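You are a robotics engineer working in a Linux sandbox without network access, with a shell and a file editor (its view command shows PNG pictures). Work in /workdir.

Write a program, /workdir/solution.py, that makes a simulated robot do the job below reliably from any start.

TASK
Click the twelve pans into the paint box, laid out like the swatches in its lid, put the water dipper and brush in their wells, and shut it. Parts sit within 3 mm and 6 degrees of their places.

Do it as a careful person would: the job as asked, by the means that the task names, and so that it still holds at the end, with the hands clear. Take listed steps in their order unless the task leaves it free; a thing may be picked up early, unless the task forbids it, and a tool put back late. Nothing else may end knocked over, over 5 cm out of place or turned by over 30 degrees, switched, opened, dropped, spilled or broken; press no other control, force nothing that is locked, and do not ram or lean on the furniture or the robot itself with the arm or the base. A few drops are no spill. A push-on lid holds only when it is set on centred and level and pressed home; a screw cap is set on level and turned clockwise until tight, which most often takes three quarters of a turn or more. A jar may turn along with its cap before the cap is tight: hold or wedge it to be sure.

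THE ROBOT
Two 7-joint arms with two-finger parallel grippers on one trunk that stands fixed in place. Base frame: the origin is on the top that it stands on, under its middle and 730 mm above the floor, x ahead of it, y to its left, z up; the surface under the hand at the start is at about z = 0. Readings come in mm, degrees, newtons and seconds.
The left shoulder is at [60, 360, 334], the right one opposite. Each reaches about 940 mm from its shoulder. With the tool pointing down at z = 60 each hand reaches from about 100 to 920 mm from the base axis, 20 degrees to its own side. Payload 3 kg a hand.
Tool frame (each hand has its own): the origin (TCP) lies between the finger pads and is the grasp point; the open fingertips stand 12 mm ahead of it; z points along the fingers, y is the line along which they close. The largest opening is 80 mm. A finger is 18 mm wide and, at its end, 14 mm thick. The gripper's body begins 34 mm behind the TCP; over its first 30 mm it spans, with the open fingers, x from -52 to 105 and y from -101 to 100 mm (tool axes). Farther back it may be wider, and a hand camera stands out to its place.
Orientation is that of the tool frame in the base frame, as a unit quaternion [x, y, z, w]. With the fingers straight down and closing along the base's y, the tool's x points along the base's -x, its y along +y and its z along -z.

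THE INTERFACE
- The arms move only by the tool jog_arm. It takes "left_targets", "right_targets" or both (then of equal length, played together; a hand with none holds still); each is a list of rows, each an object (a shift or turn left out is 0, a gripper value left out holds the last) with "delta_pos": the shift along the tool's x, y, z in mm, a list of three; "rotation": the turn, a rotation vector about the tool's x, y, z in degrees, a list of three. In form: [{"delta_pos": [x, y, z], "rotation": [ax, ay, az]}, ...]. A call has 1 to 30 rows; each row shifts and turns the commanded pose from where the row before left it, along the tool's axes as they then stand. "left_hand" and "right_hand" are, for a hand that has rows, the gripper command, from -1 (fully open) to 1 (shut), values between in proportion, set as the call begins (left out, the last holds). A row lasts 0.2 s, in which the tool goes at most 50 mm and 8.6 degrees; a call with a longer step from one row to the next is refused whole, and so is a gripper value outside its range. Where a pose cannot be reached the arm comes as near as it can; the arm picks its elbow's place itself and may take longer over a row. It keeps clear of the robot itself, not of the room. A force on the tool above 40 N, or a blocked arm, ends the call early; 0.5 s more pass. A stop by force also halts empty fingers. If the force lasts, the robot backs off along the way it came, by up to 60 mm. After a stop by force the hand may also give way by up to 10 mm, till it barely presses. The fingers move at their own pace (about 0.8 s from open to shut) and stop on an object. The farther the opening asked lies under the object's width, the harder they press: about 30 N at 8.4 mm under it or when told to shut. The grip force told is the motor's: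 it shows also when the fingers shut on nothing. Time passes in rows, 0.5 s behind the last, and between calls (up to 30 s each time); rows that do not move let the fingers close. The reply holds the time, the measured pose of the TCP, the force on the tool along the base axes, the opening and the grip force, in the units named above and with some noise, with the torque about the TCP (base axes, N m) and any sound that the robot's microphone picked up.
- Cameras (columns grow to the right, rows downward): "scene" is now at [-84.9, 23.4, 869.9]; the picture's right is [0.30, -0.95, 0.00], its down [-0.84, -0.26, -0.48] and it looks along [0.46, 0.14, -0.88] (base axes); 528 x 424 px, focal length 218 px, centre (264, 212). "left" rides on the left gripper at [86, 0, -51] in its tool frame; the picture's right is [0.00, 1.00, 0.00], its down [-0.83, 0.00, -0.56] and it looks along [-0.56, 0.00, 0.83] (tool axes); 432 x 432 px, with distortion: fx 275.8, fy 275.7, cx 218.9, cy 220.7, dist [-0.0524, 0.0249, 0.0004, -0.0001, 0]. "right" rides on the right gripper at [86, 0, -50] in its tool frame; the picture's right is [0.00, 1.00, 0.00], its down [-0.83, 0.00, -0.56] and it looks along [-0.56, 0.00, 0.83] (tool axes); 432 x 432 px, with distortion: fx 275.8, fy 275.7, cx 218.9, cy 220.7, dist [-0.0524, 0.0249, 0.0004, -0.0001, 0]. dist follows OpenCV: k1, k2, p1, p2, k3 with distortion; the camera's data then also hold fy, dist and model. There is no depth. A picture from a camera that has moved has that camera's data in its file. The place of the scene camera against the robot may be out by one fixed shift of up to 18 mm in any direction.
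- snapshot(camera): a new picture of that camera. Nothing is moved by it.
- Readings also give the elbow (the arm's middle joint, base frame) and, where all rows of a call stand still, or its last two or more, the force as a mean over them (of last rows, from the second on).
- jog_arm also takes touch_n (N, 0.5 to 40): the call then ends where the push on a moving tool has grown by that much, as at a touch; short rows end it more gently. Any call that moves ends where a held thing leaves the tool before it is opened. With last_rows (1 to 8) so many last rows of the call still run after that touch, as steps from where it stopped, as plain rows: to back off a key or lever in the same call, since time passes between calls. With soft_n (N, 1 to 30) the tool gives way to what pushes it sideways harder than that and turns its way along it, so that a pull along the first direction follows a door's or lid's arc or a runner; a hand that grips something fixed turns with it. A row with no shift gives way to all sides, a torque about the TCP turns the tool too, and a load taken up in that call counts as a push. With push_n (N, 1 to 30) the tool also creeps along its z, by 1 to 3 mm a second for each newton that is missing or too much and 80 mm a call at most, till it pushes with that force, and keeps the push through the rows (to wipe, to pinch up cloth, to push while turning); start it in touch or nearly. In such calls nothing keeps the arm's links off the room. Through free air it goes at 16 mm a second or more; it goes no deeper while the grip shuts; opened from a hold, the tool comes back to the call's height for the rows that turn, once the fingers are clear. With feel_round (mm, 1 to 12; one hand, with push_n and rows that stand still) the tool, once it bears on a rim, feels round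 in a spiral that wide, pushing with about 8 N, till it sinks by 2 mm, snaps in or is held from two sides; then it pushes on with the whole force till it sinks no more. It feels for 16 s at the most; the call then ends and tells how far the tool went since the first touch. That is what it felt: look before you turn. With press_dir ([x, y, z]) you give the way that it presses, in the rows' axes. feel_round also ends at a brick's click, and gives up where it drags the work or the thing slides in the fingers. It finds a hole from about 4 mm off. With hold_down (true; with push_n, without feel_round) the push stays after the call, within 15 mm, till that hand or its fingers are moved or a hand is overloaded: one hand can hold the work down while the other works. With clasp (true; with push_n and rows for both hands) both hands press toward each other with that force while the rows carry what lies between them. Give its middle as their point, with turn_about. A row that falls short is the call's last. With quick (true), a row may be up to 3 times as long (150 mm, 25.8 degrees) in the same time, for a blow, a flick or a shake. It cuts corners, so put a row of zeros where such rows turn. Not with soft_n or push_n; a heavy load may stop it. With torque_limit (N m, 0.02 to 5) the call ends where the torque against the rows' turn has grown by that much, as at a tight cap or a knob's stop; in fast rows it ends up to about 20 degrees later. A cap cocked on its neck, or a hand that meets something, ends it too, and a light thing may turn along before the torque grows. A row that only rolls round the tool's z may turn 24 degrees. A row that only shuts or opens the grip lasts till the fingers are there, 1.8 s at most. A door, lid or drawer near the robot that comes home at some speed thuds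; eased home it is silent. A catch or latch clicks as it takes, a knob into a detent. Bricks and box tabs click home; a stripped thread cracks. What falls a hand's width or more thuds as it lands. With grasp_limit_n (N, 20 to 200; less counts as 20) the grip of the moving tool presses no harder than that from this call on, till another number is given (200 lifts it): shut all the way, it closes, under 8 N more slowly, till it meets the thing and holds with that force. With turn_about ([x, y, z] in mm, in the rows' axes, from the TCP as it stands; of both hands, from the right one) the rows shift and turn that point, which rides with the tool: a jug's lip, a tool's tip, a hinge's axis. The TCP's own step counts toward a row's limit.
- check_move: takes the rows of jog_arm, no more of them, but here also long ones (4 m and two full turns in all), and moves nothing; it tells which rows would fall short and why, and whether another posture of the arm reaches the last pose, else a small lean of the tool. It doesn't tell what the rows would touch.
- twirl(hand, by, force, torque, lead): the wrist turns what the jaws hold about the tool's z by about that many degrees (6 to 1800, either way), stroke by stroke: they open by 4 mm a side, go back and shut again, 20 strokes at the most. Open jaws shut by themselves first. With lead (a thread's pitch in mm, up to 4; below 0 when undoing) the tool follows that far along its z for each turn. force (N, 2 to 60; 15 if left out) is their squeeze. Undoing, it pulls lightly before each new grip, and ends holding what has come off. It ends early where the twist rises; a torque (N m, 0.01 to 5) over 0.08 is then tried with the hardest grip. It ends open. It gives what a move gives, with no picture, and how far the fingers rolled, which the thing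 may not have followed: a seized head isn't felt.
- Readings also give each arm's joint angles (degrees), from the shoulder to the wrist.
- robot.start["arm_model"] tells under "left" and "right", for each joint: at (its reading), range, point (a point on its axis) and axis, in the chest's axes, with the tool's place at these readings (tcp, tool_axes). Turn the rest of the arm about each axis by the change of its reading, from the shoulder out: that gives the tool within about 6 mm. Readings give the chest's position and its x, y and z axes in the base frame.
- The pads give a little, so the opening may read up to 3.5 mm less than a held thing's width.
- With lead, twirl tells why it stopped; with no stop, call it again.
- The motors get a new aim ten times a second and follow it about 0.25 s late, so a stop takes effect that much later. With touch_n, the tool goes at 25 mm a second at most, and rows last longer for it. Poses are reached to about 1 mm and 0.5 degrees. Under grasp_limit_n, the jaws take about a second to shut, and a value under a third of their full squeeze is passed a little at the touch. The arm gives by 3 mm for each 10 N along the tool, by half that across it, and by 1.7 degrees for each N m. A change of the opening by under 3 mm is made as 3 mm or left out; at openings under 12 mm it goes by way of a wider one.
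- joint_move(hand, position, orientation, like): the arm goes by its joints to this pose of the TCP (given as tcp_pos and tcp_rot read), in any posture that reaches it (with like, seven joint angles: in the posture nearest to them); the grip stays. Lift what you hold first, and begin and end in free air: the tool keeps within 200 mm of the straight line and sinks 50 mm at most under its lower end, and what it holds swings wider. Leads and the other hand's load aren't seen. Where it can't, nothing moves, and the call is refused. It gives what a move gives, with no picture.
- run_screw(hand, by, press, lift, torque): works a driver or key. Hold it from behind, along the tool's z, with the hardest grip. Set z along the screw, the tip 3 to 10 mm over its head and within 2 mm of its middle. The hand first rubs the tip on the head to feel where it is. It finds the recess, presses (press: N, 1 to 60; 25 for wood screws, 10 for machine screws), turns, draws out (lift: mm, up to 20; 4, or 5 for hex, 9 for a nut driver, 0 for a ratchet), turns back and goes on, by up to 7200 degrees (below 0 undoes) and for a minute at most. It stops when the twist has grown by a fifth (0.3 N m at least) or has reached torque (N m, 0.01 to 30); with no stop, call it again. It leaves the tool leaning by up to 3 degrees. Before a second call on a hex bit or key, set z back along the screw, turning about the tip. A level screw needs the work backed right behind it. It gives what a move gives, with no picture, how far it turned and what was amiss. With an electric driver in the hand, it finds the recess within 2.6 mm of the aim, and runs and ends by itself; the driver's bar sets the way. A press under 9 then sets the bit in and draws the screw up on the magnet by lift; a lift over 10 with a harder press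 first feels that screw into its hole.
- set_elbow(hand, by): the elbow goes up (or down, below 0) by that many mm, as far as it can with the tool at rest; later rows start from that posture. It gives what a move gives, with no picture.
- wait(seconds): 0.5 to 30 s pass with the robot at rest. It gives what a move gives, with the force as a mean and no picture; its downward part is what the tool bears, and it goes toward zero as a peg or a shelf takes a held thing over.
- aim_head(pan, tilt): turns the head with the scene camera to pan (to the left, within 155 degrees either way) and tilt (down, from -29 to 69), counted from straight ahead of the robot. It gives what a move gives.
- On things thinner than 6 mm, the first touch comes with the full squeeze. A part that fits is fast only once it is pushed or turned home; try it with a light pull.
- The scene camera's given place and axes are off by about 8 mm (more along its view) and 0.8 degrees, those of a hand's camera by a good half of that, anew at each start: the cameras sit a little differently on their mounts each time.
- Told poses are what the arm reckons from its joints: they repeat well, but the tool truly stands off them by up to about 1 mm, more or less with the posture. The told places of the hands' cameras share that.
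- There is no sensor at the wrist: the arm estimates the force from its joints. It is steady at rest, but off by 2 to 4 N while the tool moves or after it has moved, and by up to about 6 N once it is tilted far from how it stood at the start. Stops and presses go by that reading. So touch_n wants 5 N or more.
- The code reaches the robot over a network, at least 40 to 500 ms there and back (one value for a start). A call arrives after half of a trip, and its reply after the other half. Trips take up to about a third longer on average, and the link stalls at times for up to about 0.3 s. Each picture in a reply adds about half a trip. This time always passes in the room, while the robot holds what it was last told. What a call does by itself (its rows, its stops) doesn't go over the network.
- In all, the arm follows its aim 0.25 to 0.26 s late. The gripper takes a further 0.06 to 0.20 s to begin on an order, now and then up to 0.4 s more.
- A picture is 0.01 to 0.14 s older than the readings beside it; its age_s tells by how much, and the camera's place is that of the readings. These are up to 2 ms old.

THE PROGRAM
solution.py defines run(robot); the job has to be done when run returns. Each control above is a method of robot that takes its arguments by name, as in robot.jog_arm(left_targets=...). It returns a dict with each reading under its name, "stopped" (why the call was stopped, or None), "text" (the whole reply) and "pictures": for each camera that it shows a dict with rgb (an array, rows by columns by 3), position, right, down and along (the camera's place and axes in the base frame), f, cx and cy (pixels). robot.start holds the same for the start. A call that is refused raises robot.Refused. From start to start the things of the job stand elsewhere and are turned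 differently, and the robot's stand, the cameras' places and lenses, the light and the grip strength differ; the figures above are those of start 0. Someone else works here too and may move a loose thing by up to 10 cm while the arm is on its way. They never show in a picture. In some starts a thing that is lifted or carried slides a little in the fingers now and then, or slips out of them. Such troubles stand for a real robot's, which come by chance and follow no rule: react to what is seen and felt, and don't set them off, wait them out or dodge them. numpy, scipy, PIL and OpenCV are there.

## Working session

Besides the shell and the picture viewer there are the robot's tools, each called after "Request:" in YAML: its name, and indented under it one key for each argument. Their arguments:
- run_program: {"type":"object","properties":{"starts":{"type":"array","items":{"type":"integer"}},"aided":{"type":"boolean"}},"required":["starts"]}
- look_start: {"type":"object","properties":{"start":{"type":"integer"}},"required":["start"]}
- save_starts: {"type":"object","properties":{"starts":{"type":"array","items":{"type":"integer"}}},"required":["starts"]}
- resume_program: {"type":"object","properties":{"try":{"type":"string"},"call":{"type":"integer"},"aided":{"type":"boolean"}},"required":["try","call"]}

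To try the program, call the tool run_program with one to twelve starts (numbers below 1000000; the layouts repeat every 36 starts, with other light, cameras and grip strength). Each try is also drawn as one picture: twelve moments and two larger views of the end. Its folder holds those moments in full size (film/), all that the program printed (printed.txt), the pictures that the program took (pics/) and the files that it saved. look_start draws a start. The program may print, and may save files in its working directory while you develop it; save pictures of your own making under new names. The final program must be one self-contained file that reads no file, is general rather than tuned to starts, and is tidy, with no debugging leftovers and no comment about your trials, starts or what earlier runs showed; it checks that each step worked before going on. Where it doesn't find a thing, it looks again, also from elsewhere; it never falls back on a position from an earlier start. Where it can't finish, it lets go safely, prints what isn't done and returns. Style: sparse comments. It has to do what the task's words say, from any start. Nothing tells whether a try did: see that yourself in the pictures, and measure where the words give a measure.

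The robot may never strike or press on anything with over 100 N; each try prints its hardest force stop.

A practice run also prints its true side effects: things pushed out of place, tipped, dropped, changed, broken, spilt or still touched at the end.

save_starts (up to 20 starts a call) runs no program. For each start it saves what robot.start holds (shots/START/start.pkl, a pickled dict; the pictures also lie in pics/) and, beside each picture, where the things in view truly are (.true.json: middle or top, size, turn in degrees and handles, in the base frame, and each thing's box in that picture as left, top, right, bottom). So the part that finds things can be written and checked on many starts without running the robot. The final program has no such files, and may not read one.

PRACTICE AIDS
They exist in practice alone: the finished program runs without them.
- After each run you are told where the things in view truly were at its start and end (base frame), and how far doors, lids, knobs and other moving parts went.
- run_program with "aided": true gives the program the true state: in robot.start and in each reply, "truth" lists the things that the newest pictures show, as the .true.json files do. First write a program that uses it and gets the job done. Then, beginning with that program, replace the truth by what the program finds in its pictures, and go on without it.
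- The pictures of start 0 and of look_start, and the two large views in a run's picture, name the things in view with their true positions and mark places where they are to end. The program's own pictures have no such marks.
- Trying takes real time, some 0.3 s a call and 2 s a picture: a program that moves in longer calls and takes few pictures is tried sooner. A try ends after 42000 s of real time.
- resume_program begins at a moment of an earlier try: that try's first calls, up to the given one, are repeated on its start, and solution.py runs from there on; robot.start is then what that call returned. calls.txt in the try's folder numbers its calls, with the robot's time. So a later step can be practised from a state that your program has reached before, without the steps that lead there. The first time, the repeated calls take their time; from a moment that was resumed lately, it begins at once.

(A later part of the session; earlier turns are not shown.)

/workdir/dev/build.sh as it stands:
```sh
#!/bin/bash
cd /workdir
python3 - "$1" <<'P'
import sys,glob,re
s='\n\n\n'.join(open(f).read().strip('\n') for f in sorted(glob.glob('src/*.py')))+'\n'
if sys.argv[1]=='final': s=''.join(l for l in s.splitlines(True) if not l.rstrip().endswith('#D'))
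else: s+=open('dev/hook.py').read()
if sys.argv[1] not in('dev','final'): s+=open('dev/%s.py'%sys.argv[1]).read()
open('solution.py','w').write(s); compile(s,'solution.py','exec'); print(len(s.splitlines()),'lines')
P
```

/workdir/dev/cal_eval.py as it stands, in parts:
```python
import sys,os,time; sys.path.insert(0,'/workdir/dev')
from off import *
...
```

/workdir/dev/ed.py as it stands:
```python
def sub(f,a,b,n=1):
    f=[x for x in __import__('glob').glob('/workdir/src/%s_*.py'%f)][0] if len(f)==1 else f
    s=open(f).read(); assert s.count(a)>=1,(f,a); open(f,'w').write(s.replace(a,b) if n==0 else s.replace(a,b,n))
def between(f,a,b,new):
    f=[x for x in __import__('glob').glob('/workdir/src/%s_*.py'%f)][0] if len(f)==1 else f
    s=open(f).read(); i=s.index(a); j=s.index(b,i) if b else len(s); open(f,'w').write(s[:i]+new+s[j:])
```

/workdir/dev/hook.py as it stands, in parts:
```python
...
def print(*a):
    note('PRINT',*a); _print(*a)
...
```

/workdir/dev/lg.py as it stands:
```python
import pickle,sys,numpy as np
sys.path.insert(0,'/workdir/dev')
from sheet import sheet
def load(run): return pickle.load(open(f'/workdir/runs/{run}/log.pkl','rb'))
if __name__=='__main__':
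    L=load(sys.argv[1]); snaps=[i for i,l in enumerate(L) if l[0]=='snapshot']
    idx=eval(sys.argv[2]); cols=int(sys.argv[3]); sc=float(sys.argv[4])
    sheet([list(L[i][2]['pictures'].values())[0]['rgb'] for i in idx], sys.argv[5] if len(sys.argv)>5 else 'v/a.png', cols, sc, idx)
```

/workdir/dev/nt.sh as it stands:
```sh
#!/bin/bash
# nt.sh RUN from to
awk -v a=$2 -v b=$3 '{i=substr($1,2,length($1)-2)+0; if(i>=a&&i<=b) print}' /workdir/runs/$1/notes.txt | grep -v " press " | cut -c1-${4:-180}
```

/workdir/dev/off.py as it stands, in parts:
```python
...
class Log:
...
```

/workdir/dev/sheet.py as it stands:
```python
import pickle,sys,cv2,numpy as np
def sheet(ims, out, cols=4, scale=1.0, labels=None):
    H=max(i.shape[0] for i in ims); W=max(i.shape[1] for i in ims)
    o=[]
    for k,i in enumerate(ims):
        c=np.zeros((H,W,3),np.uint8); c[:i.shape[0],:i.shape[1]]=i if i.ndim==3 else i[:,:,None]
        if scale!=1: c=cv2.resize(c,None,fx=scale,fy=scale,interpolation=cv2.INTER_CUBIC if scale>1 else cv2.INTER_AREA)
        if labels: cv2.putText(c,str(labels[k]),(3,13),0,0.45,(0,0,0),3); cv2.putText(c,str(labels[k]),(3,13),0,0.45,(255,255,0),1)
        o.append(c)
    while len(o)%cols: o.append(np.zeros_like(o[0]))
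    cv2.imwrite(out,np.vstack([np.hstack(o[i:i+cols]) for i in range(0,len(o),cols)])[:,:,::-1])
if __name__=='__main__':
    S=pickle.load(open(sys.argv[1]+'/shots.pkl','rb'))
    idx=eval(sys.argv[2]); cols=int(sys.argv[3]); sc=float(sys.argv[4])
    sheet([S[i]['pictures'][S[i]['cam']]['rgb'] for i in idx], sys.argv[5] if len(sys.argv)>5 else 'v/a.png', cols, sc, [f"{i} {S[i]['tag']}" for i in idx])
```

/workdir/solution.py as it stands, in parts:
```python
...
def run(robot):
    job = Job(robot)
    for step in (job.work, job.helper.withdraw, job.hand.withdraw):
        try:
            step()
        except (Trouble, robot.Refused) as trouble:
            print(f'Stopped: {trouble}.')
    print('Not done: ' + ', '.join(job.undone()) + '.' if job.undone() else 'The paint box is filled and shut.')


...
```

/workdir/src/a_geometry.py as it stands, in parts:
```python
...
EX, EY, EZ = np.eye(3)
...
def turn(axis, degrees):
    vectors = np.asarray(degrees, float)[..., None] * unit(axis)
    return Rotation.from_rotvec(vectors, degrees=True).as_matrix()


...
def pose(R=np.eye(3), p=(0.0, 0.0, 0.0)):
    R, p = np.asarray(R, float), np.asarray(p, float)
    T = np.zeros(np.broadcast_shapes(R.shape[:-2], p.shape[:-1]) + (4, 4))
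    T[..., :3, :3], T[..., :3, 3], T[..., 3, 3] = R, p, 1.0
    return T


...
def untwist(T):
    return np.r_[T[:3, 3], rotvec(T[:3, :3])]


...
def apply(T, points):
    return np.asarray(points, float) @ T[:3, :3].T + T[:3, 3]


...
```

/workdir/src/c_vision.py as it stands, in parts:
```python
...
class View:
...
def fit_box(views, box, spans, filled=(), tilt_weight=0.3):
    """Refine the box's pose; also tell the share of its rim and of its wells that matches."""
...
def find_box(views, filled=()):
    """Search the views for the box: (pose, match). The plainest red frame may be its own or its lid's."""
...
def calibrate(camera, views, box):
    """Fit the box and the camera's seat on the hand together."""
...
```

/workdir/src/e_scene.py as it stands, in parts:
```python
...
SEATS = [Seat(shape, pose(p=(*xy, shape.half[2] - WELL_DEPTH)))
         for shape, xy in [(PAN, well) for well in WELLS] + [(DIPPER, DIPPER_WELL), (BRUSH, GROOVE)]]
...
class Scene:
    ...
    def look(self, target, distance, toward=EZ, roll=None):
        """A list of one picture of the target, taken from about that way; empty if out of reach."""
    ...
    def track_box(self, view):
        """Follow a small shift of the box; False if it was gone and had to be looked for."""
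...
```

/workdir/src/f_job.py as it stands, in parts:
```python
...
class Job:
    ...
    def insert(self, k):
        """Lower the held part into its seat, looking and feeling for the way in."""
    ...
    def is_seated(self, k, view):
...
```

```bash
cd /workdir && for r in runs/02[456]*; do echo -n "${r:5} "; grep "seated 0 " $r/notes.txt | sed 's/.*\] \[/[/' | tr -d '\n'; echo; done | cut -c1-90; python3 dev/lg.py 026_start106 '[677]' 1 1.5 v/a.png
```

```text
024_start61 [72.69  0.6 ][40.76  0.46]
024_start62 [77.92  0.69][1.57 0.2 ][1.12 0.2 ][44.4   0.49]
024_start63 [75.76  0.7 ][56.93  0.55]
024_start65 [69.24  0.64][46.42  0.44]
024_start66 [78.14  0.71][55.51  0.56]
024_start67 [65.3   0.55][34.78  0.37]
024_start68 [82.79  0.79][69.48  0.76]
024_start69 [72.62  0.68][43.07  0.44]
024_start70 [66.2   0.54][42.14  0.24][58.52  0.6 ]
024_start92 [79.02  0.71][42.13  0.24][49.66  0.49]
025_start100 [79.61  0.72][68.96  0.74]
025_start101 [76.4   0.69][43.09  0.44]
025_start102 [75.09  0.69][50.71  0.52]
025_start103 [68.26  0.59][35.66  0.34]
025_start104 
025_start105 [66.25  0.62][24.41  0.27][37.04  0.46]
025_start106 
025_start107 [79.69  0.76][34.35  0.2 ][47.74  0.44]
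025_start108 [78.47  0.72][67.73  0.73]
025_start109 [76.82  0.67][48.33  0.41]
025_start128 [75.01  0.68][43.08  0.44]
025_start98 [73.35  0.65][41.45  0.43]
026_start104 [81.31  0.78][62.73  0.71]
026_start106 [73.92  0.73][30.72  0.2 ][58.43  0.6 ]
026_start110 [77.32  0.7 ][45.47  0.44]
026_start111 [76.01  0.65][47.09  0.44]
026_start112 [75.14  0.74][51.04  0.57]
026_start113 [77.64  0.74][37.89  0.2 ][47.26  0.44]
026_start114 [70.04  0.63][46.07  0.44]
026_start115 [70.45  0.73][44.87  0.37]
026_start116 [76.25  0.7 ][45.61  0.59]
026_start117 [79.3   0.76][61.88  0.57]
026_start118 [75.07  0.69][46.98  0.47]
026_start119 [74.86  0.69][49.17  0.47]
```

View /workdir/v/a.png

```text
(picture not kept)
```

```bash
cd /workdir && grep -n "def inspect" -A 16 src/f_job.py
```

```text
530:    def inspect(self):
531-        """Look the filled box over, and strike off what does not sit in its seat."""
532-        scene = self.scene
533-        doubtful = set(scene.filled)
534-        for lean in (0, 20, -20):
535-            for view in scene.look(scene.box[:3, 3], 200, scene.box[:3, :3] @ turn(EX, lean) @ EZ):
536-                scene.track_box(view)
537-                doubtful = {k for k in doubtful if not self.is_seated(k, view)}
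538-            if not doubtful:
539-                break
540-        for k in doubtful:
541-            scene.strike_off(k)
542-        return not doubtful
543-
544-    def shut_lid(self):
545-        arm, scene = self.arm, self.scene
546-        sweeps, costs = lid_sweeps()
```

```bash
cd /workdir && cat > /tmp/e4.py <<'EOF'
import sys; sys.path.insert(0,'/workdir/dev')
from ed import *
sub('f', '''        for lean in (0, 20, -20):
            for view in scene.look(scene.box[:3, 3], 200, scene.box[:3, :3] @ turn(EX, lean) @ EZ):
                scene.track_box(view)
                doubtful = {k for k in doubtful if not self.is_seated(k, view)}
            if not doubtful:
                break
''', '''        for lean, distance in ((0, 200), (20, 190), (-20, 190), (0, 150)):
            if not doubtful:
                break
            middle = apply(scene.box, [SEATS[k].pose[:3, 3] for k in doubtful]).mean(0)
            for view in scene.look(middle, distance, scene.box[:3, :3] @ turn(EX, lean) @ EZ):
                scene.track_box(view)
                doubtful = {k for k in doubtful if not self.is_seated(k, view)}
''')
EOF
python3 /tmp/e4.py; dev/build.sh dev; rm -f runs/02[23]*/log.pkl; dev/nt.sh 026_start119 590 745 120 | grep -E "STOW|grasp|gripped|set down|PRINT"
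```

```text
2002 lines
[596] STOW pan 6 inf [ 56.64 133.69   9.54] 0 t 709.70
[600] grasp left FETCH [-10.55   0.    -4.26  79.61  -0.   161.44] cost 37.57 lean 37.49 [ 59.5   5.7   9.9 167.7  53.  
[606]   gripped 29.00 30.00 [-0.13  0.26  0.08]
[610] set down [240.    55.    18.27] lean 45.00 tilt 82.69
[625] STOW pan 6 inf [238.46  56.21  17.54] 0 t 749.70
[629] grasp left FETCH [ -6.76   0.     1.81 142.8   -0.   109.58] cost 18.00 lean 14.99 [  47.2   10.5    9.6  153.3   
[635]   gripped 29.30 30.00 [ 0.18  0.38 -0.03]
[640] set down [240.   55.   18.4] lean 45.00 tilt 30.08
[649] STOW pan 6 inf [239.89  54.24  14.53] 0 t 781.40
[652] grasp left FETCH [  4.95   0.    -9.95 -68.88   0.   166.3 ] cost 43.18 lean 45.00 [ 68.5  27.9   0.1 127.5 -16.1 
[658]   gripped 29.30 30.00 [ 0.05 -0.1  -0.06]
[662] set down [240.    55.    19.35] lean -21.00 tilt 113.81
[676] STOW pan 6 inf [243.9   54.69  17.5 ] 0 t 822.30
[679] grasp left FETCH [ -6.94   0.     0.91 135.33  -0.   118.68] cost 18.75 lean 7.50 [119.5  14.1 -46.5 163.7  32.4  
[685]   gripped 29.30 30.00 [ 0.06 -0.21  0.03]
[690] set down [240.    55.    18.98] lean 45.00 tilt 37.34
[698] STOW pan 6 0.00 [242.45  50.02  14.42] 1 t 851.40
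[700] grasp left direct [  0.   0.  12. 180.  -0.   0.] cost 0.00 lean 0.00 [ 60.2   7.4  -0.7 162.5   0.3  10.   -0.8]
[706]   gripped 29.30 30.00 [-0.27  0.07 -0.46]
[733] STOW dipper 12 0.00 [161.98 -44.04  16.68] 0 t 893.00
[735] grasp left direct [  0.     0.    11.   109.58 142.8    0.  ] cost 0.00 lean 0.01 [ 58.   13.3  15.2 151.9 -13.2  
[741]   gripped 32.60 34.00 [-0.07  0.25 -0.21]
[742] PRINT Trying again: the part slipped out of the fingers.
```

```bash
cd /workdir && python3 - <<'EOF'
import sys; sys.path.insert(0,'/workdir/dev')
from ed import *
sub('f', "except (Trouble, robot.Refused) as trouble:", "except Exception as trouble:")
EOF
dev/build.sh final && python3 dev/lint.py; grep -n "#" solution.py | cut -c1-130; grep -nE "note\(|open\(|pickle|truth|print\(" solution.py | cut -c1-150; md5sum solution.py
```

```text
1944 lines
unused top: ['run']
undefined y top
undefined i top
undefined x top
undefined well top
undefined shape top
undefined xy top
longest 116
45:# Geometry
218:# The arm
526:# Pictures
703:# The box
803:# The parts
806:# evidence grows with the length of edge that is borne out; match is the share on the worst side
1049:# The scene
1373:# Grasps
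1636:# The job
1883:                print(f'Trying again: {trouble}.')
1943:            print(f'Stopped: {trouble}.')
1944:    print('Not done: ' + ', '.join(job.undone()) + '.' if job.undone() else 'The paint box is filled and shut.')
b04cbc5fa0cde81b0d4fe9d5309dc187  solution.py
```

Request:
run_program:
  starts: [120,121,122,123,124,125,126,127,129,130,131,132]

```text
start 120: the program ran to its end; ended at 836 s after 678 calls; force stops 0; side effects: none; picture: runs/027_start120/film.png
truly, at the start (base frame, mm): paint box middle [550.0, 100.0, 15.0], turned -180.0 degrees; water dipper middle [251.0, 14.0, 17.0], turned -92.0 degrees; watercolor brush middle [840.0, 22.0, 14.0], turned 165.0 degrees; yellow paint pan middle [495.0, 303.0, 7.0], turned -62.0 degrees; orange paint pan middle [325.0, 139.0, 15.0], turned -128.0 degrees; red paint pan middle [276.0, 216.0, 7.0], turned -121.0 degrees; pink paint pan middle [710.0, 281.0, 7.0], turned 146.0 degrees; purple paint pan middle [178.0, 74.0, 15.0], turned 81.0 degrees; blue paint pan middle [750.0, 111.0, 15.0], turned -5.0 degrees; teal paint pan middle [244.0, 82.0, 15.0], turned 71.0 degrees; green paint pan middle [614.0, 304.0, 7.0], turned -167.0 degrees; beige paint pan middle [876.0, 242.0, 7.0], turned 80.0 degrees; brown paint pan middle [622.0, 212.0, 7.0], turned -106.0 degrees; gray paint pan middle [838.0, 117.0, 15.0], turned 169.0 degrees; paint box lid middle [550.0, -35.0, 46.0], turned to 150.0 degrees (shut 0.0, open 150.0); paint box leaflet middle [555.0, -268.0, 133.0], turned -179.0 degrees
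truly, at the end (base frame, mm): paint box middle [551.0, 100.0, 15.0], turned -180.0 degrees; water dipper middle [478.0, 77.0, 26.0], turned 177.0 degrees; watercolor brush middle [551.0, 148.0, 23.0], turned -180.0 degrees; yellow paint pan middle [629.0, 56.0, 24.0], turned 0.0 degrees; orange paint pan middle [606.0, 56.0, 24.0], turned 0.0 degrees; red paint pan middle [582.0, 56.0, 24.0], turned -1.0 degrees; pink paint pan middle [559.0, 56.0, 24.0], turned -180.0 degrees; purple paint pan middle [535.0, 56.0, 24.0], turned 180.0 degrees; blue paint pan middle [512.0, 56.0, 24.0], turned 0.0 degrees; teal paint pan middle [629.0, 106.0, 24.0], turned -180.0 degrees; green paint pan middle [605.0, 106.0, 24.0], turned -180.0 degrees; beige paint pan middle [582.0, 106.0, 24.0], turned 0.0 degrees; brown paint pan middle [558.0, 106.0, 24.0], turned -180.0 degrees; gray paint pan middle [535.0, 106.0, 24.0], turned 0.0 degrees; black paint pan middle [511.0, 106.0, 24.0], turned 0.0 degrees; paint box lid middle [551.0, 101.0, 35.0], turned to -0.0 degrees (shut 0.0, open 150.0)
truly, parts that move: paint box lid turns from 0 (shut) to 150 (open) degrees: 150 at the start, -0 to 150 on the way, -0 at the end
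The paint box is filled and shut.

start 121: the program ran to its end; ended at 1210 s after 764 calls; force stops 0; side effects: none; picture: runs/027_start121/film.png
truly, at the start (base frame, mm): paint box middle [500.0, 100.0, 15.0], turned -180.0 degrees; water dipper middle [226.0, -71.0, 17.0], turned -15.0 degrees; watercolor brush middle [761.0, -70.0, 14.0], turned 28.0 degrees; yellow paint pan middle [380.0, 252.0, 7.0], turned 118.0 degrees; orange paint pan middle [189.0, 122.0, 15.0], turned 44.0 degrees; red paint pan middle [241.0, 211.0, 7.0], turned 145.0 degrees; pink paint pan middle [663.0, 147.0, 15.0], turned 114.0 degrees; purple paint pan middle [205.0, 50.0, 15.0], turned -39.0 degrees; blue paint pan middle [659.0, 286.0, 7.0], turned 116.0 degrees; teal paint pan middle [128.0, 123.0, 15.0], turned 18.0 degrees; green paint pan middle [603.0, 216.0, 7.0], turned 43.0 degrees; beige paint pan middle [809.0, 152.0, 15.0], turned -28.0 degrees; brown paint pan middle [624.0, 60.0, 15.0], turned -172.0 degrees; gray paint pan middle [859.0, 168.0, 15.0], turned -23.0 degrees; black paint pan middle [362.0, 160.0, 15.0], turned -170.0 degrees; paint box lid middle [500.0, -35.0, 46.0], turned to 150.0 degrees (shut 0.0, open 150.0)
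truly, at the end (base frame, mm): paint box middle [501.0, 99.0, 15.0], turned 180.0 degrees; water dipper middle [428.0, 77.0, 26.0], turned -136.0 degrees; watercolor brush middle [501.0, 148.0, 23.0], turned -180.0 degrees; yellow paint pan middle [579.0, 55.0, 24.0], turned -180.0 degrees; orange paint pan middle [556.0, 55.0, 24.0], turned 0.0 degrees; red paint pan middle [532.0, 55.0, 24.0], turned 180.0 degrees; pink paint pan middle [509.0, 55.0, 24.0], turned 180.0 degrees; purple paint pan middle [485.0, 55.0, 24.0], turned 0.0 degrees; blue paint pan middle [462.0, 55.0, 24.0], turned 0.0 degrees; teal paint pan middle [579.0, 105.0, 24.0], turned 0.0 degrees; green paint pan middle [556.0, 105.0, 24.0], turned 0.0 degrees; beige paint pan middle [532.0, 105.0, 24.0], turned 0.0 degrees; brown paint pan middle [509.0, 105.0, 24.0], turned 180.0 degrees; gray paint pan middle [485.0, 105.0, 24.0], turned 0.0 degrees; black paint pan middle [462.0, 105.0, 24.0], turned 180.0 degrees; paint box lid middle [501.0, 100.0, 35.0], turned to -0.0 degrees (shut 0.0, open 150.0)
truly, parts that move: paint box lid turns from 0 (shut) to 150 (open) degrees: 150 at the start, -0 to 150 on the way, -0 at the end
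Trying again: the part slipped out of the fingers.
Trying again: the part slipped out of the fingers.
Trying again: the part slipped out of the fingers.
The paint box is filled and shut.

start 122: the program ran to its end; ended at 915 s after 743 calls; force stops 0; side effects: none; picture: runs/027_start122/film.png
truly, at the start (base frame, mm): paint box middle [566.0, 133.0, 15.0], turned 9.0 degrees; water dipper middle [267.0, -21.0, 17.0], turned -155.0 degrees; watercolor brush middle [865.0, -46.0, 14.0], turned 63.0 degrees; yellow paint pan middle [393.0, 98.0, 15.0], turned 36.0 degrees; orange paint pan middle [328.0, 142.0, 15.0], turned -122.0 degrees; red paint pan middle [225.0, 131.0, 15.0], turned -26.0 degrees; pink paint pan middle [703.0, 146.0, 15.0], turned -172.0 degrees; purple paint pan middle [218.0, 261.0, 7.0], turned -158.0 degrees; blue paint pan middle [722.0, 83.0, 15.0], turned 171.0 degrees; teal paint pan middle [180.0, 60.0, 15.0], turned -164.0 degrees; green paint pan middle [781.0, 102.0, 15.0], turned 86.0 degrees; beige paint pan middle [906.0, 119.0, 15.0], turned -16.0 degrees; gray paint pan middle [813.0, 211.0, 7.0], turned -83.0 degrees; black paint pan middle [342.0, 59.0, 15.0], turned 180.0 degrees; paint box lid middle [545.0, 267.0, 44.0], turned to 150.0 degrees (shut 0.0, open 150.0); paint box leaflet middle [596.0, -286.0, 133.0], turned 176.0 degrees
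truly, at the end (base frame, mm): paint box middle [568.0, 132.0, 15.0], turned 9.0 degrees; water dipper middle [636.0, 165.0, 26.0], turned -40.0 degrees; watercolor brush middle [577.0, 84.0, 23.0], turned 9.0 degrees; yellow paint pan middle [484.0, 163.0, 24.0], turned 9.0 degrees; orange paint pan middle [507.0, 167.0, 24.0], turned -171.0 degrees; red paint pan middle [530.0, 171.0, 24.0], turned 9.0 degrees; pink paint pan middle [553.0, 175.0, 24.0], turned -171.0 degrees; purple paint pan middle [576.0, 178.0, 24.0], turned -171.0 degrees; blue paint pan middle [600.0, 182.0, 24.0], turned -171.0 degrees; teal paint pan middle [492.0, 114.0, 24.0], turned -171.0 degrees; green paint pan middle [515.0, 118.0, 24.0], turned 9.0 degrees; beige paint pan middle [538.0, 122.0, 24.0], turned 9.0 degrees; brown paint pan middle [561.0, 125.0, 24.0], turned 9.0 degrees; gray paint pan middle [584.0, 129.0, 24.0], turned -171.0 degrees; black paint pan middle [607.0, 133.0, 24.0], turned -171.0 degrees; paint box lid middle [568.0, 132.0, 35.0], turned to -0.0 degrees (shut 0.0, open 150.0)
truly, parts that move: paint box lid turns from 0 (shut) to 150 (open) degrees: 150 at the start, -0 to 150 on the way, -0 at the end
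Trying again: the pan does not lie as it did.
Trying again: the pan does not lie as it did.
Trying again: a pan had to be freed first.
The paint box is filled and shut.

start 123: the program ran to its end; ended at 1257 s after 824 calls; force stops 0; side effects: none; picture: runs/027_start123/film.png
truly, at the start (base frame, mm): paint box middle [560.0, 207.0, 13.0], turned 36.0 degrees; water dipper middle [317.0, -93.0, 17.0], turned -156.0 degrees; watercolor brush middle [835.0, -37.0, 14.0], turned 54.0 degrees; yellow paint pan middle [489.0, 55.0, 15.0], turned -22.0 degrees; orange paint pan middle [320.0, 295.0, 7.0], turned 148.0 degrees; red paint pan middle [242.0, 91.0, 15.0], turned -69.0 degrees; pink paint pan middle [771.0, 326.0, 7.0], turned 70.0 degrees; purple paint pan middle [175.0, 218.0, 7.0], turned -72.0 degrees; blue paint pan middle [749.0, 258.0, 7.0], turned -88.0 degrees; teal paint pan middle [312.0, 64.0, 15.0], turned -153.0 degrees; green paint pan middle [753.0, 121.0, 15.0], turned 96.0 degrees; beige paint pan middle [840.0, 101.0, 15.0], turned -96.0 degrees; brown paint pan middle [730.0, 188.0, 11.0], turned 75.0 degrees; gray paint pan middle [904.0, 182.0, 12.0], turned -71.0 degrees; black paint pan middle [390.0, 78.0, 15.0], turned 173.0 degrees; paint box lid middle [480.0, 317.0, 38.0], turned to 150.0 degrees (shut 0.0, open 150.0)
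truly, at the end (base frame, mm): paint box middle [562.0, 207.0, 12.0], turned 37.0 degrees; water dipper middle [607.0, 270.0, 20.0], turned -73.0 degrees; watercolor brush middle [592.0, 169.0, 22.0], turned 37.0 degrees; yellow paint pan middle [473.0, 196.0, 22.0], turned -143.0 degrees; orange paint pan middle [492.0, 210.0, 21.0], turned 36.0 degrees; red paint pan middle [511.0, 224.0, 20.0], turned -143.0 degrees; pink paint pan middle [529.0, 238.0, 19.0], turned 37.0 degrees; purple paint pan middle [548.0, 253.0, 19.0], turned 36.0 degrees; blue paint pan middle [567.0, 267.0, 18.0], turned 37.0 degrees; teal paint pan middle [503.0, 156.0, 24.0], turned -143.0 degrees; green paint pan middle [522.0, 170.0, 23.0], turned 37.0 degrees; beige paint pan middle [540.0, 184.0, 22.0], turned -143.0 degrees; brown paint pan middle [559.0, 198.0, 21.0], turned 37.0 degrees; gray paint pan middle [578.0, 212.0, 21.0], turned 36.0 degrees; black paint pan middle [597.0, 227.0, 20.0], turned -144.0 degrees; paint box lid middle [562.0, 208.0, 32.0], turned to -0.0 degrees (shut 0.0, open 150.0)
truly, parts that move: paint box lid turns from 0 (shut) to 150 (open) degrees: 150 at the start, -0 to 150 on the way, -0 at the end
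Trying again: the part slipped out of the fingers.
Trying again: no way to take hold of a pan.
Trying again: the part slipped out of the fingers.
Trying again: a pan had to be freed first.
Trying again: a pan had to be freed first.
Trying again: the dipper does not lie as it did.
The paint box is filled and shut.

start 124: the program ran to its end; ended at 1212 s after 702 calls; force stops 0; side effects: none; picture: runs/027_start124/film.png
truly, at the start (base frame, mm): paint box middle [450.0, 100.0, 15.0], turned -180.0 degrees; water dipper middle [149.0, -11.0, 17.0], turned 41.0 degrees; watercolor brush middle [693.0, -22.0, 14.0], turned -59.0 degrees; yellow paint pan middle [291.0, 127.0, 15.0], turned 31.0 degrees; orange paint pan middle [160.0, 78.0, 15.0], turned -179.0 degrees; red paint pan middle [219.0, 189.0, 11.0], turned -13.0 degrees; pink paint pan middle [593.0, 94.0, 15.0], turned -37.0 degrees; purple paint pan middle [128.0, 137.0, 15.0], turned 109.0 degrees; blue paint pan middle [547.0, 317.0, 7.0], turned 63.0 degrees; teal paint pan middle [73.0, 87.0, 15.0], turned 14.0 degrees; green paint pan middle [642.0, 252.0, 7.0], turned -163.0 degrees; beige paint pan middle [719.0, 99.0, 15.0], turned 178.0 degrees; brown paint pan middle [456.0, 293.0, 7.0], turned 62.0 degrees; gray paint pan middle [798.0, 52.0, 15.0], turned -71.0 degrees; black paint pan middle [380.0, 251.0, 7.0], turned -81.0 degrees; paint box lid middle [450.0, -35.0, 46.0], turned to 150.0 degrees (shut 0.0, open 150.0)
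truly, at the end (base frame, mm): paint box middle [451.0, 100.0, 15.0], turned 180.0 degrees; water dipper middle [378.0, 77.0, 26.0], turned -78.0 degrees; watercolor brush middle [451.0, 148.0, 23.0], turned -180.0 degrees; yellow paint pan middle [529.0, 55.0, 24.0], turned 0.0 degrees; orange paint pan middle [505.0, 56.0, 24.0], turned 180.0 degrees; red paint pan middle [482.0, 56.0, 24.0], turned 180.0 degrees; pink paint pan middle [458.0, 56.0, 24.0], turned 0.0 degrees; purple paint pan middle [435.0, 56.0, 24.0], turned 180.0 degrees; blue paint pan middle [411.0, 56.0, 24.0], turned 0.0 degrees; teal paint pan middle [529.0, 105.0, 24.0], turned 0.0 degrees; green paint pan middle [505.0, 106.0, 24.0], turned 180.0 degrees; beige paint pan middle [482.0, 106.0, 24.0], turned 180.0 degrees; brown paint pan middle [458.0, 106.0, 24.0], turned 0.0 degrees; gray paint pan middle [435.0, 106.0, 24.0], turned 179.0 degrees; black paint pan middle [411.0, 106.0, 24.0], turned 180.0 degrees; paint box lid middle [451.0, 100.0, 35.0], turned to -0.0 degrees (shut 0.0, open 150.0)
truly, parts that move: paint box lid turns from 0 (shut) to 150 (open) degrees: 150 at the start, -0 to 150 on the way, -0 at the end
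Trying again: the part slipped out of the fingers.
Trying again: the part slipped out of the fingers.
The paint box is filled and shut.

start 125: the program ran to its end; ended at 965 s after 667 calls; force stops 0; side effects: none; picture: runs/027_start125/film.png
truly, at the start (base frame, mm): paint box middle [550.0, 100.0, 15.0], turned -180.0 degrees; water dipper middle [226.0, -33.0, 17.0], turned 55.0 degrees; watercolor brush middle [843.0, -86.0, 14.0], turned -49.0 degrees; yellow paint pan middle [518.0, 243.0, 7.0], turned -33.0 degrees; orange paint pan middle [185.0, 178.0, 14.0], turned 26.0 degrees; red paint pan middle [309.0, 252.0, 7.0], turned -99.0 degrees; pink paint pan middle [554.0, 298.0, 7.0], turned -47.0 degrees; purple paint pan middle [198.0, 60.0, 15.0], turned -154.0 degrees; blue paint pan middle [569.0, 218.0, 7.0], turned -155.0 degrees; teal paint pan middle [229.0, 139.0, 15.0], turned 20.0 degrees; green paint pan middle [718.0, 293.0, 7.0], turned 168.0 degrees; beige paint pan middle [809.0, 234.0, 7.0], turned -25.0 degrees; brown paint pan middle [783.0, 127.0, 15.0], turned 37.0 degrees; gray paint pan middle [903.0, 265.0, 7.0], turned -55.0 degrees; black paint pan middle [458.0, 232.0, 7.0], turned 41.0 degrees; paint box lid middle [550.0, -35.0, 46.0], turned to 150.0 degrees (shut 0.0, open 150.0)
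truly, at the end (base frame, mm): paint box middle [551.0, 99.0, 15.0], turned -180.0 degrees; water dipper middle [478.0, 77.0, 26.0], turned -35.0 degrees; watercolor brush middle [552.0, 148.0, 23.0], turned 180.0 degrees; yellow paint pan middle [629.0, 55.0, 24.0], turned 0.0 degrees; orange paint pan middle [606.0, 55.0, 24.0], turned -180.0 degrees; red paint pan middle [582.0, 55.0, 24.0], turned 0.0 degrees; pink paint pan middle [559.0, 55.0, 24.0], turned 0.0 degrees; purple paint pan middle [535.0, 55.0, 24.0], turned 180.0 degrees; blue paint pan middle [512.0, 55.0, 24.0], turned -180.0 degrees; teal paint pan middle [629.0, 105.0, 24.0], turned 0.0 degrees; green paint pan middle [606.0, 105.0, 24.0], turned -179.0 degrees; beige paint pan middle [582.0, 105.0, 24.0], turned 0.0 degrees; brown paint pan middle [559.0, 105.0, 24.0], turned 0.0 degrees; gray paint pan middle [535.0, 105.0, 24.0], turned 180.0 degrees; black paint pan middle [512.0, 105.0, 24.0], turned 0.0 degrees; paint box lid middle [551.0, 100.0, 35.0], turned to -0.0 degrees (shut 0.0, open 150.0)
truly, parts that move: paint box lid turns from 0 (shut) to 150 (open) degrees: 150 at the start, -0 to 150 on the way, -0 at the end
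Trying again: the part slipped out of the fingers.
The paint box is filled and shut.

start 126: the program ran to its end; ended at 992 s after 659 calls; force stops 0; side effects: none; picture: runs/027_start126/film.png
truly, at the start (base frame, mm): paint box middle [450.0, 100.0, 15.0], turned -180.0 degrees; water dipper middle [131.0, -28.0, 17.0], turned 78.0 degrees; watercolor brush middle [771.0, 29.0, 14.0], turned 2.0 degrees; yellow paint pan middle [320.0, 149.0, 15.0], turned -167.0 degrees; orange paint pan middle [102.0, 99.0, 15.0], turned -15.0 degrees; red paint pan middle [168.0, 58.0, 15.0], turned 102.0 degrees; pink paint pan middle [532.0, 216.0, 7.0], turned 91.0 degrees; purple paint pan middle [220.0, 338.0, 7.0], turned -27.0 degrees; blue paint pan middle [638.0, 129.0, 15.0], turned 117.0 degrees; teal paint pan middle [178.0, 234.0, 7.0], turned -34.0 degrees; green paint pan middle [604.0, 185.0, 10.0], turned -95.0 degrees; beige paint pan middle [740.0, 78.0, 15.0], turned -160.0 degrees; brown paint pan middle [551.0, 328.0, 7.0], turned -18.0 degrees; gray paint pan middle [780.0, 76.0, 15.0], turned -2.0 degrees; black paint pan middle [314.0, 55.0, 15.0], turned 9.0 degrees; paint box lid middle [450.0, -35.0, 46.0], turned to 150.0 degrees (shut 0.0, open 150.0)
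truly, at the end (base frame, mm): paint box middle [451.0, 100.0, 15.0], turned -180.0 degrees; water dipper middle [377.0, 78.0, 26.0], turned -42.0 degrees; watercolor brush middle [450.0, 149.0, 23.0], turned -180.0 degrees; yellow paint pan middle [529.0, 56.0, 24.0], turned -180.0 degrees; orange paint pan middle [505.0, 56.0, 24.0], turned 0.0 degrees; red paint pan middle [482.0, 56.0, 24.0], turned 180.0 degrees; pink paint pan middle [458.0, 56.0, 24.0], turned 0.0 degrees; purple paint pan middle [435.0, 56.0, 24.0], turned 0.0 degrees; blue paint pan middle [411.0, 56.0, 24.0], turned 0.0 degrees; teal paint pan middle [529.0, 106.0, 24.0], turned 0.0 degrees; green paint pan middle [505.0, 106.0, 24.0], turned -180.0 degrees; beige paint pan middle [482.0, 106.0, 24.0], turned -180.0 degrees; brown paint pan middle [458.0, 106.0, 24.0], turned -1.0 degrees; gray paint pan middle [435.0, 106.0, 24.0], turned 0.0 degrees; black paint pan middle [411.0, 106.0, 24.0], turned 0.0 degrees; paint box lid middle [451.0, 101.0, 35.0], turned to -0.0 degrees (shut 0.0, open 150.0)
truly, parts that move: paint box lid turns from 0 (shut) to 150 (open) degrees: 150 at the start, -0 to 150 on the way, -0 at the end
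The paint box is filled and shut.

start 127: the program ran to its end; ended at 880 s after 720 calls; force stops 0; side effects: none; picture: runs/027_start127/film.png
truly, at the start (base frame, mm): paint box middle [550.0, 150.0, 15.0], turned -180.0 degrees; water dipper middle [246.0, 21.0, 17.0], turned 143.0 degrees; watercolor brush middle [761.0, 84.0, 14.0], turned -151.0 degrees; yellow paint pan middle [421.0, 148.0, 15.0], turned -151.0 degrees; orange paint pan middle [235.0, 147.0, 15.0], turned -35.0 degrees; red paint pan middle [329.0, 381.0, 7.0], turned -75.0 degrees; pink paint pan middle [575.0, 384.0, 7.0], turned -43.0 degrees; purple paint pan middle [330.0, 204.0, 15.0], turned 102.0 degrees; blue paint pan middle [554.0, 280.0, 7.0], turned -35.0 degrees; teal paint pan middle [211.0, 195.0, 15.0], turned 137.0 degrees; green paint pan middle [754.0, 200.0, 15.0], turned 91.0 degrees; beige paint pan middle [926.0, 246.0, 10.0], turned 68.0 degrees; brown paint pan middle [658.0, 279.0, 7.0], turned 137.0 degrees; gray paint pan middle [836.0, 236.0, 11.0], turned -47.0 degrees; black paint pan middle [480.0, 273.0, 7.0], turned -170.0 degrees; paint box lid middle [550.0, 15.0, 46.0], turned to 150.0 degrees (shut 0.0, open 150.0)
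truly, at the end (base frame, mm): paint box middle [551.0, 150.0, 15.0], turned -180.0 degrees; water dipper middle [478.0, 128.0, 26.0], turned 52.0 degrees; watercolor brush middle [551.0, 199.0, 23.0], turned -180.0 degrees; yellow paint pan middle [629.0, 106.0, 24.0], turned -180.0 degrees; orange paint pan middle [605.0, 106.0, 24.0], turned 0.0 degrees; red paint pan middle [582.0, 106.0, 24.0], turned 0.0 degrees; pink paint pan middle [558.0, 106.0, 24.0], turned 0.0 degrees; purple paint pan middle [535.0, 106.0, 24.0], turned -180.0 degrees; blue paint pan middle [511.0, 106.0, 24.0], turned -180.0 degrees; teal paint pan middle [629.0, 156.0, 24.0], turned -180.0 degrees; green paint pan middle [605.0, 156.0, 24.0], turned 0.0 degrees; beige paint pan middle [582.0, 156.0, 24.0], turned 179.0 degrees; brown paint pan middle [558.0, 156.0, 24.0], turned -180.0 degrees; gray paint pan middle [535.0, 156.0, 24.0], turned -180.0 degrees; black paint pan middle [511.0, 156.0, 24.0], turned -180.0 degrees; paint box lid middle [551.0, 151.0, 35.0], turned to -0.0 degrees (shut 0.0, open 150.0)
truly, parts that move: paint box lid turns from 0 (shut) to 150 (open) degrees: 150 at the start, -0 to 150 on the way, -0 at the end
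The paint box is filled and shut.

start 129: the program ran to its end; ended at 855 s after 742 calls; force stops 0; side effects: none; picture: runs/027_start129/film.png
truly, at the start (base frame, mm): paint box middle [450.0, 100.0, 15.0], turned -180.0 degrees; water dipper middle [201.0, -33.0, 17.0], turned 91.0 degrees; watercolor brush middle [749.0, -55.0, 14.0], turned 58.0 degrees; yellow paint pan middle [298.0, 246.0, 7.0], turned 3.0 degrees; orange paint pan middle [201.0, 99.0, 15.0], turned 149.0 degrees; red paint pan middle [155.0, 124.0, 15.0], turned 95.0 degrees; pink paint pan middle [514.0, 284.0, 7.0], turned 37.0 degrees; purple paint pan middle [200.0, 234.0, 7.0], turned -149.0 degrees; blue paint pan middle [463.0, 217.0, 7.0], turned 11.0 degrees; teal paint pan middle [112.0, 174.0, 15.0], turned 35.0 degrees; green paint pan middle [692.0, 143.0, 15.0], turned 19.0 degrees; beige paint pan middle [765.0, 53.0, 15.0], turned -88.0 degrees; brown paint pan middle [704.0, 99.0, 15.0], turned 71.0 degrees; gray paint pan middle [791.0, 288.0, 7.0], turned -115.0 degrees; black paint pan middle [290.0, 181.0, 12.0], turned 2.0 degrees; paint box lid middle [450.0, -35.0, 46.0], turned to 150.0 degrees (shut 0.0, open 150.0)
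truly, at the end (base frame, mm): paint box middle [451.0, 100.0, 15.0], turned 180.0 degrees; water dipper middle [377.0, 78.0, 26.0], turned -3.0 degrees; watercolor brush middle [450.0, 149.0, 23.0], turned 180.0 degrees; yellow paint pan middle [529.0, 56.0, 24.0], turned 0.0 degrees; orange paint pan middle [505.0, 56.0, 24.0], turned -180.0 degrees; red paint pan middle [482.0, 56.0, 24.0], turned 180.0 degrees; pink paint pan middle [458.0, 56.0, 24.0], turned 0.0 degrees; purple paint pan middle [435.0, 56.0, 24.0], turned 180.0 degrees; blue paint pan middle [411.0, 56.0, 24.0], turned -1.0 degrees; teal paint pan middle [529.0, 106.0, 24.0], turned 180.0 degrees; green paint pan middle [505.0, 106.0, 24.0], turned 0.0 degrees; beige paint pan middle [482.0, 106.0, 24.0], turned 180.0 degrees; brown paint pan middle [458.0, 106.0, 24.0], turned 0.0 degrees; gray paint pan middle [435.0, 106.0, 24.0], turned 180.0 degrees; black paint pan middle [411.0, 106.0, 24.0], turned 0.0 degrees; paint box lid middle [451.0, 101.0, 35.0], turned to -0.0 degrees (shut 0.0, open 150.0)
truly, parts that move: paint box lid turns from 0 (shut) to 150 (open) degrees: 150 at the start, -0 to 150 on the way, -0 at the end
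Trying again: the part slipped out of the fingers.
The paint box is filled and shut.

start 130: the program ran to its end; ended at 1069 s after 695 calls; force stops 0; side effects: none; picture: runs/027_start130/film.png
truly, at the start (base frame, mm): paint box middle [450.0, 100.0, 15.0], turned -180.0 degrees; water dipper middle [211.0, -26.0, 17.0], turned -89.0 degrees; watercolor brush middle [734.0, -15.0, 14.0], turned -86.0 degrees; yellow paint pan middle [370.0, 208.0, 7.0], turned -1.0 degrees; orange paint pan middle [80.0, 141.0, 15.0], turned -76.0 degrees; red paint pan middle [127.0, 154.0, 15.0], turned 45.0 degrees; pink paint pan middle [705.0, 274.0, 7.0], turned 150.0 degrees; purple paint pan middle [227.0, 169.0, 15.0], turned -161.0 degrees; blue paint pan middle [520.0, 239.0, 7.0], turned 93.0 degrees; teal paint pan middle [221.0, 242.0, 7.0], turned 161.0 degrees; green paint pan middle [461.0, 226.0, 7.0], turned 111.0 degrees; beige paint pan middle [788.0, 65.0, 15.0], turned 94.0 degrees; brown paint pan middle [494.0, 334.0, 7.0], turned 105.0 degrees; gray paint pan middle [721.0, 129.0, 15.0], turned -71.0 degrees; black paint pan middle [290.0, 78.0, 15.0], turned 173.0 degrees; paint box lid middle [450.0, -35.0, 46.0], turned to 150.0 degrees (shut 0.0, open 150.0)
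truly, at the end (base frame, mm): paint box middle [451.0, 99.0, 15.0], turned 180.0 degrees; water dipper middle [378.0, 78.0, 26.0], turned -179.0 degrees; watercolor brush middle [450.0, 148.0, 23.0], turned -180.0 degrees; yellow paint pan middle [529.0, 55.0, 24.0], turned 0.0 degrees; orange paint pan middle [505.0, 55.0, 24.0], turned 0.0 degrees; red paint pan middle [482.0, 55.0, 24.0], turned 180.0 degrees; pink paint pan middle [458.0, 55.0, 24.0], turned -180.0 degrees; purple paint pan middle [435.0, 55.0, 24.0], turned -179.0 degrees; blue paint pan middle [411.0, 55.0, 24.0], turned 0.0 degrees; teal paint pan middle [529.0, 105.0, 24.0], turned 180.0 degrees; green paint pan middle [505.0, 105.0, 24.0], turned -180.0 degrees; beige paint pan middle [482.0, 105.0, 24.0], turned 0.0 degrees; brown paint pan middle [458.0, 105.0, 24.0], turned 0.0 degrees; gray paint pan middle [435.0, 105.0, 24.0], turned 180.0 degrees; black paint pan middle [411.0, 105.0, 24.0], turned 179.0 degrees; paint box lid middle [451.0, 100.0, 35.0], turned to -0.0 degrees (shut 0.0, open 150.0)
truly, parts that move: paint box lid turns from 0 (shut) to 150 (open) degrees: 150 at the start, -0 to 150 on the way, -0 at the end
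The paint box is filled and shut.

start 131: the program ran to its end; ended at 1322 s after 835 calls; force stops 0; side effects: none; picture: runs/027_start131/film.png
truly, at the start (base frame, mm): paint box middle [550.0, 150.0, 15.0], turned -180.0 degrees; water dipper middle [292.0, 15.0, 17.0], turned -137.0 degrees; watercolor brush middle [847.0, -10.0, 14.0], turned 21.0 degrees; yellow paint pan middle [484.0, 334.0, 7.0], turned -142.0 degrees; orange paint pan middle [205.0, 128.0, 15.0], turned -151.0 degrees; pink paint pan middle [776.0, 308.0, 7.0], turned -101.0 degrees; blue paint pan middle [779.0, 206.0, 15.0], turned -94.0 degrees; teal paint pan middle [251.0, 337.0, 7.0], turned 111.0 degrees; green paint pan middle [566.0, 321.0, 7.0], turned -41.0 degrees; beige paint pan middle [893.0, 283.0, 7.0], turned -156.0 degrees; brown paint pan middle [790.0, 159.0, 15.0], turned -51.0 degrees; gray paint pan middle [907.0, 155.0, 15.0], turned -88.0 degrees; black paint pan middle [445.0, 274.0, 7.0], turned 58.0 degrees; paint box lid middle [550.0, 15.0, 46.0], turned to 150.0 degrees (shut 0.0, open 150.0); green project board middle [550.0, 60.0, 4.0], turned -180.0 degrees; paint box leaflet middle [521.0, -238.0, 133.0], turned 175.0 degrees
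truly, at the end (base frame, mm): paint box middle [556.0, 142.0, 15.0], turned 175.0 degrees; water dipper middle [482.0, 126.0, 26.0], turned 148.0 degrees; watercolor brush middle [559.0, 189.0, 23.0], turned 175.0 degrees; yellow paint pan middle [630.0, 91.0, 24.0], turned 175.0 degrees; orange paint pan middle [607.0, 93.0, 24.0], turned 175.0 degrees; red paint pan middle [583.0, 95.0, 24.0], turned -5.0 degrees; pink paint pan middle [560.0, 97.0, 24.0], turned 175.0 degrees; purple paint pan middle [536.0, 99.0, 24.0], turned -5.0 degrees; blue paint pan middle [513.0, 101.0, 24.0], turned 175.0 degrees; teal paint pan middle [634.0, 141.0, 24.0], turned 175.0 degrees; green paint pan middle [611.0, 143.0, 24.0], turned -5.0 degrees; beige paint pan middle [587.0, 145.0, 24.0], turned -5.0 degrees; brown paint pan middle [564.0, 147.0, 24.0], turned -5.0 degrees; gray paint pan middle [541.0, 149.0, 24.0], turned -4.0 degrees; black paint pan middle [517.0, 151.0, 24.0], turned -5.0 degrees; paint box lid middle [556.0, 142.0, 35.0], turned to -0.0 degrees (shut 0.0, open 150.0)
truly, parts that move: paint box lid turns from 0 (shut) to 150 (open) degrees: 150 at the start, -0 to 150 on the way, -0 at the end
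Trying again: the part slipped out of the fingers.
Trying again: the part slipped out of the fingers.
The paint box is filled and shut.

start 132: the program ran to its end; ended at 209 s after 131 calls; force stops 0; side effects: none; picture: runs/027_start132/film.png
truly, at the start (base frame, mm): paint box middle [552.0, 226.0, 14.0], turned 178.0 degrees; water dipper middle [224.0, 75.0, 17.0], turned -9.0 degrees; watercolor brush middle [807.0, 22.0, 14.0], turned 41.0 degrees; yellow paint pan middle [411.0, 229.0, 13.0], turned -4.0 degrees; orange paint pan middle [164.0, 180.0, 13.0], turned 130.0 degrees; red paint pan middle [319.0, 312.0, 7.0], turned 64.0 degrees; purple paint pan middle [282.0, 130.0, 15.0], turned -123.0 degrees; teal paint pan middle [225.0, 203.0, 15.0], turned -155.0 degrees; green paint pan middle [659.0, 386.0, 7.0], turned -95.0 degrees; beige paint pan middle [828.0, 283.0, 7.0], turned 79.0 degrees; brown paint pan middle [601.0, 345.0, 7.0], turned -69.0 degrees; black paint pan middle [390.0, 128.0, 15.0], turned 173.0 degrees; paint box leaflet middle [640.0, -247.0, 133.0], turned -179.0 degrees; paint box lid middle [547.0, 92.0, 48.0], turned to 150.0 degrees (shut 0.0, open 150.0)
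truly, at the end (base frame, mm): paint box middle [552.0, 226.0, 14.0], turned 178.0 degrees; water dipper middle [224.0, 75.0, 17.0], turned -9.0 degrees; watercolor brush middle [807.0, 22.0, 14.0], turned 41.0 degrees; yellow paint pan middle [411.0, 229.0, 13.0], turned -4.0 degrees; orange paint pan middle [164.0, 180.0, 13.0], turned 130.0 degrees; red paint pan middle [319.0, 312.0, 7.0], turned 64.0 degrees; pink paint pan middle [794.0, 115.0, 15.0], turned 12.0 degrees; purple paint pan middle [282.0, 130.0, 15.0], turned -123.0 degrees; blue paint pan middle [774.0, 186.0, 15.0], turned -121.0 degrees; teal paint pan middle [225.0, 203.0, 15.0], turned -155.0 degrees; green paint pan middle [659.0, 386.0, 7.0], turned -95.0 degrees; beige paint pan middle [828.0, 283.0, 7.0], turned 79.0 degrees; gray paint pan middle [893.0, 137.0, 15.0], turned 151.0 degrees; black paint pan middle [390.0, 128.0, 15.0], turned 173.0 degrees; paint box lid middle [547.0, 92.0, 48.0], turned to 150.0 degrees (shut 0.0, open 150.0); green project board middle [550.0, 60.0, 4.0], turned -180.0 degrees
truly, parts that move: paint box lid turns from 0 (shut) to 150 (open) degrees: 150 at the start, 150 to 150 on the way, 150 at the end
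Stopped: the open paint box with its swatches was not found.
Not done: 12 pan not in place, 1 dipper not in place, 1 brush not in place, lid not shut.
```

```bash
cd /workdir && ls runs/027_start132 runs/027_start132/pics | tr '\n' ' ' | cut -c1-1500; echo; cat $(ls runs/027_start132/pics/*.json | sed -n 5p) | tr -d ' \n' | cut -c1-600
```

```text
runs/027_start132: calls.txt film film.png pics printed.txt solution.py  runs/027_start132/pics: 000_left.json 000_left.png 000_right.json 000_right.png 000_scene.json 000_scene.png 006_left.json 006_left.png 009_left.json 009_left.png 013_left.json 013_left.png 016_left.json 016_left.png 020_left.json 020_left.png 023_left.json 023_left.png 027_left.json 027_left.png 030_left.json 030_left.png 034_left.json 034_left.png 038_left.json 038_left.png 041_left.json 041_left.png 045_left.json 045_left.png 048_left.json 048_left.png 052_left.json 052_left.png 055_left.json 055_left.png 059_left.json 059_left.png 062_left.json 062_left.png 066_left.json 066_left.png 070_left.json 070_left.png 073_left.json 073_left.png 077_left.json 077_left.png 080_left.json 080_left.png 084_left.json 084_left.png 087_left.json 087_left.png 091_left.json 091_left.png 094_left.json 094_left.png 098_left.json 098_left.png 101_left.json 101_left.png 105_left.json 105_left.png 108_left.json 108_left.png 112_left.json 112_left.png 115_left.json 115_left.png 119_left.json 119_left.png 122_left.json 122_left.png 126_left.json 126_left.png 129_left.json 129_left.png 133_left.json 133_left.png 136_left.json 136_left.png 140_left.json 140_left.png 143_left.json 143_left.png 146_left.json 146_left.png 151_left.json 151_left.png 

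{"position":[400.2,269.8,289.9],"right":[0.498,0.8672,-0.0007],"down":[0.8672,-0.498,-0.0016],"along":[-0.0017,0.0002,-1.0],"f":275.8,"cx":218.9,"cy":220.7,"fy":275.7,"dist":[-0.0524,0.0249,0.0004,-0.0001,0],"model":"radial","age_s":0.055}
```

```bash
cd /workdir && cat > dev/pv.py <<'EOF'
"""views from the pics folder of a final-build run"""
import sys,json; sys.path.insert(0,'/workdir/dev')
from off import *
def pic(f):
    p=json.load(open(f[:-4]+'.json')); p['rgb']=cv2.imread(f)[...,::-1].copy(); return p
def pic_views(run):
    cam=Log('026_start117').cam; out=[]
    for f in sorted(glob.glob(f'/workdir/runs/{run}/pics/*_left.png'))[1:]:
        p=pic(f); v=View(p,cam,80,None); v.raw=p['rgb']; v.i=f[-12:-9]; out.append(v)
    return cam,out
EOF
cat > /tmp/f4.py <<'EOF'
import sys; sys.path.insert(0,'/workdir/dev')
from pv import *
cam,V=pic_views('027_start132')
print([(v.i,int(v.eye[2])) for v in V if abs(v.eye[2]-290)>20])
for a,b in ((0,8),(8,18),(18,26),(26,36)):
    B,m=find_box(V[a:b]); print(untwist(B),'%.2f'%m)
W=V[36:]; B=calibrate(cam,W,B); print(untwist(B),untwist(cam.correction),np.array([fit_box([v],B,())[1] for v in W]))
sheet([v.raw for v in (V[1],V[2],V[10],V[36])],'/workdir/v/a.png',4,0.85,[v.i for v in (V[1],V[2],V[10],V[36])])
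EOF
python3 /tmp/f4.py
```

```text
[('133', 222), ('136', 222), ('140', 222), ('143', 201), ('146', 180), ('151', 198)]
[ 549.81  362.99   41.42   -1.42    2.63 -179.76] 0.48
[549.22 235.45  39.72   3.19  -1.26 177.42] 0.47
[ 549.79  363.19   41.52   -1.45    2.64 -179.75] 0.46
[544.77 230.57  32.64   1.7    1.86 177.74] 0.55
[551.83 226.67  22.71   0.27   1.74 177.92] [ 3.26  5.3   8.2  -0.11  0.19 -0.16] [0.31 0.13 0.38 0.46 0.61 0.06]
```

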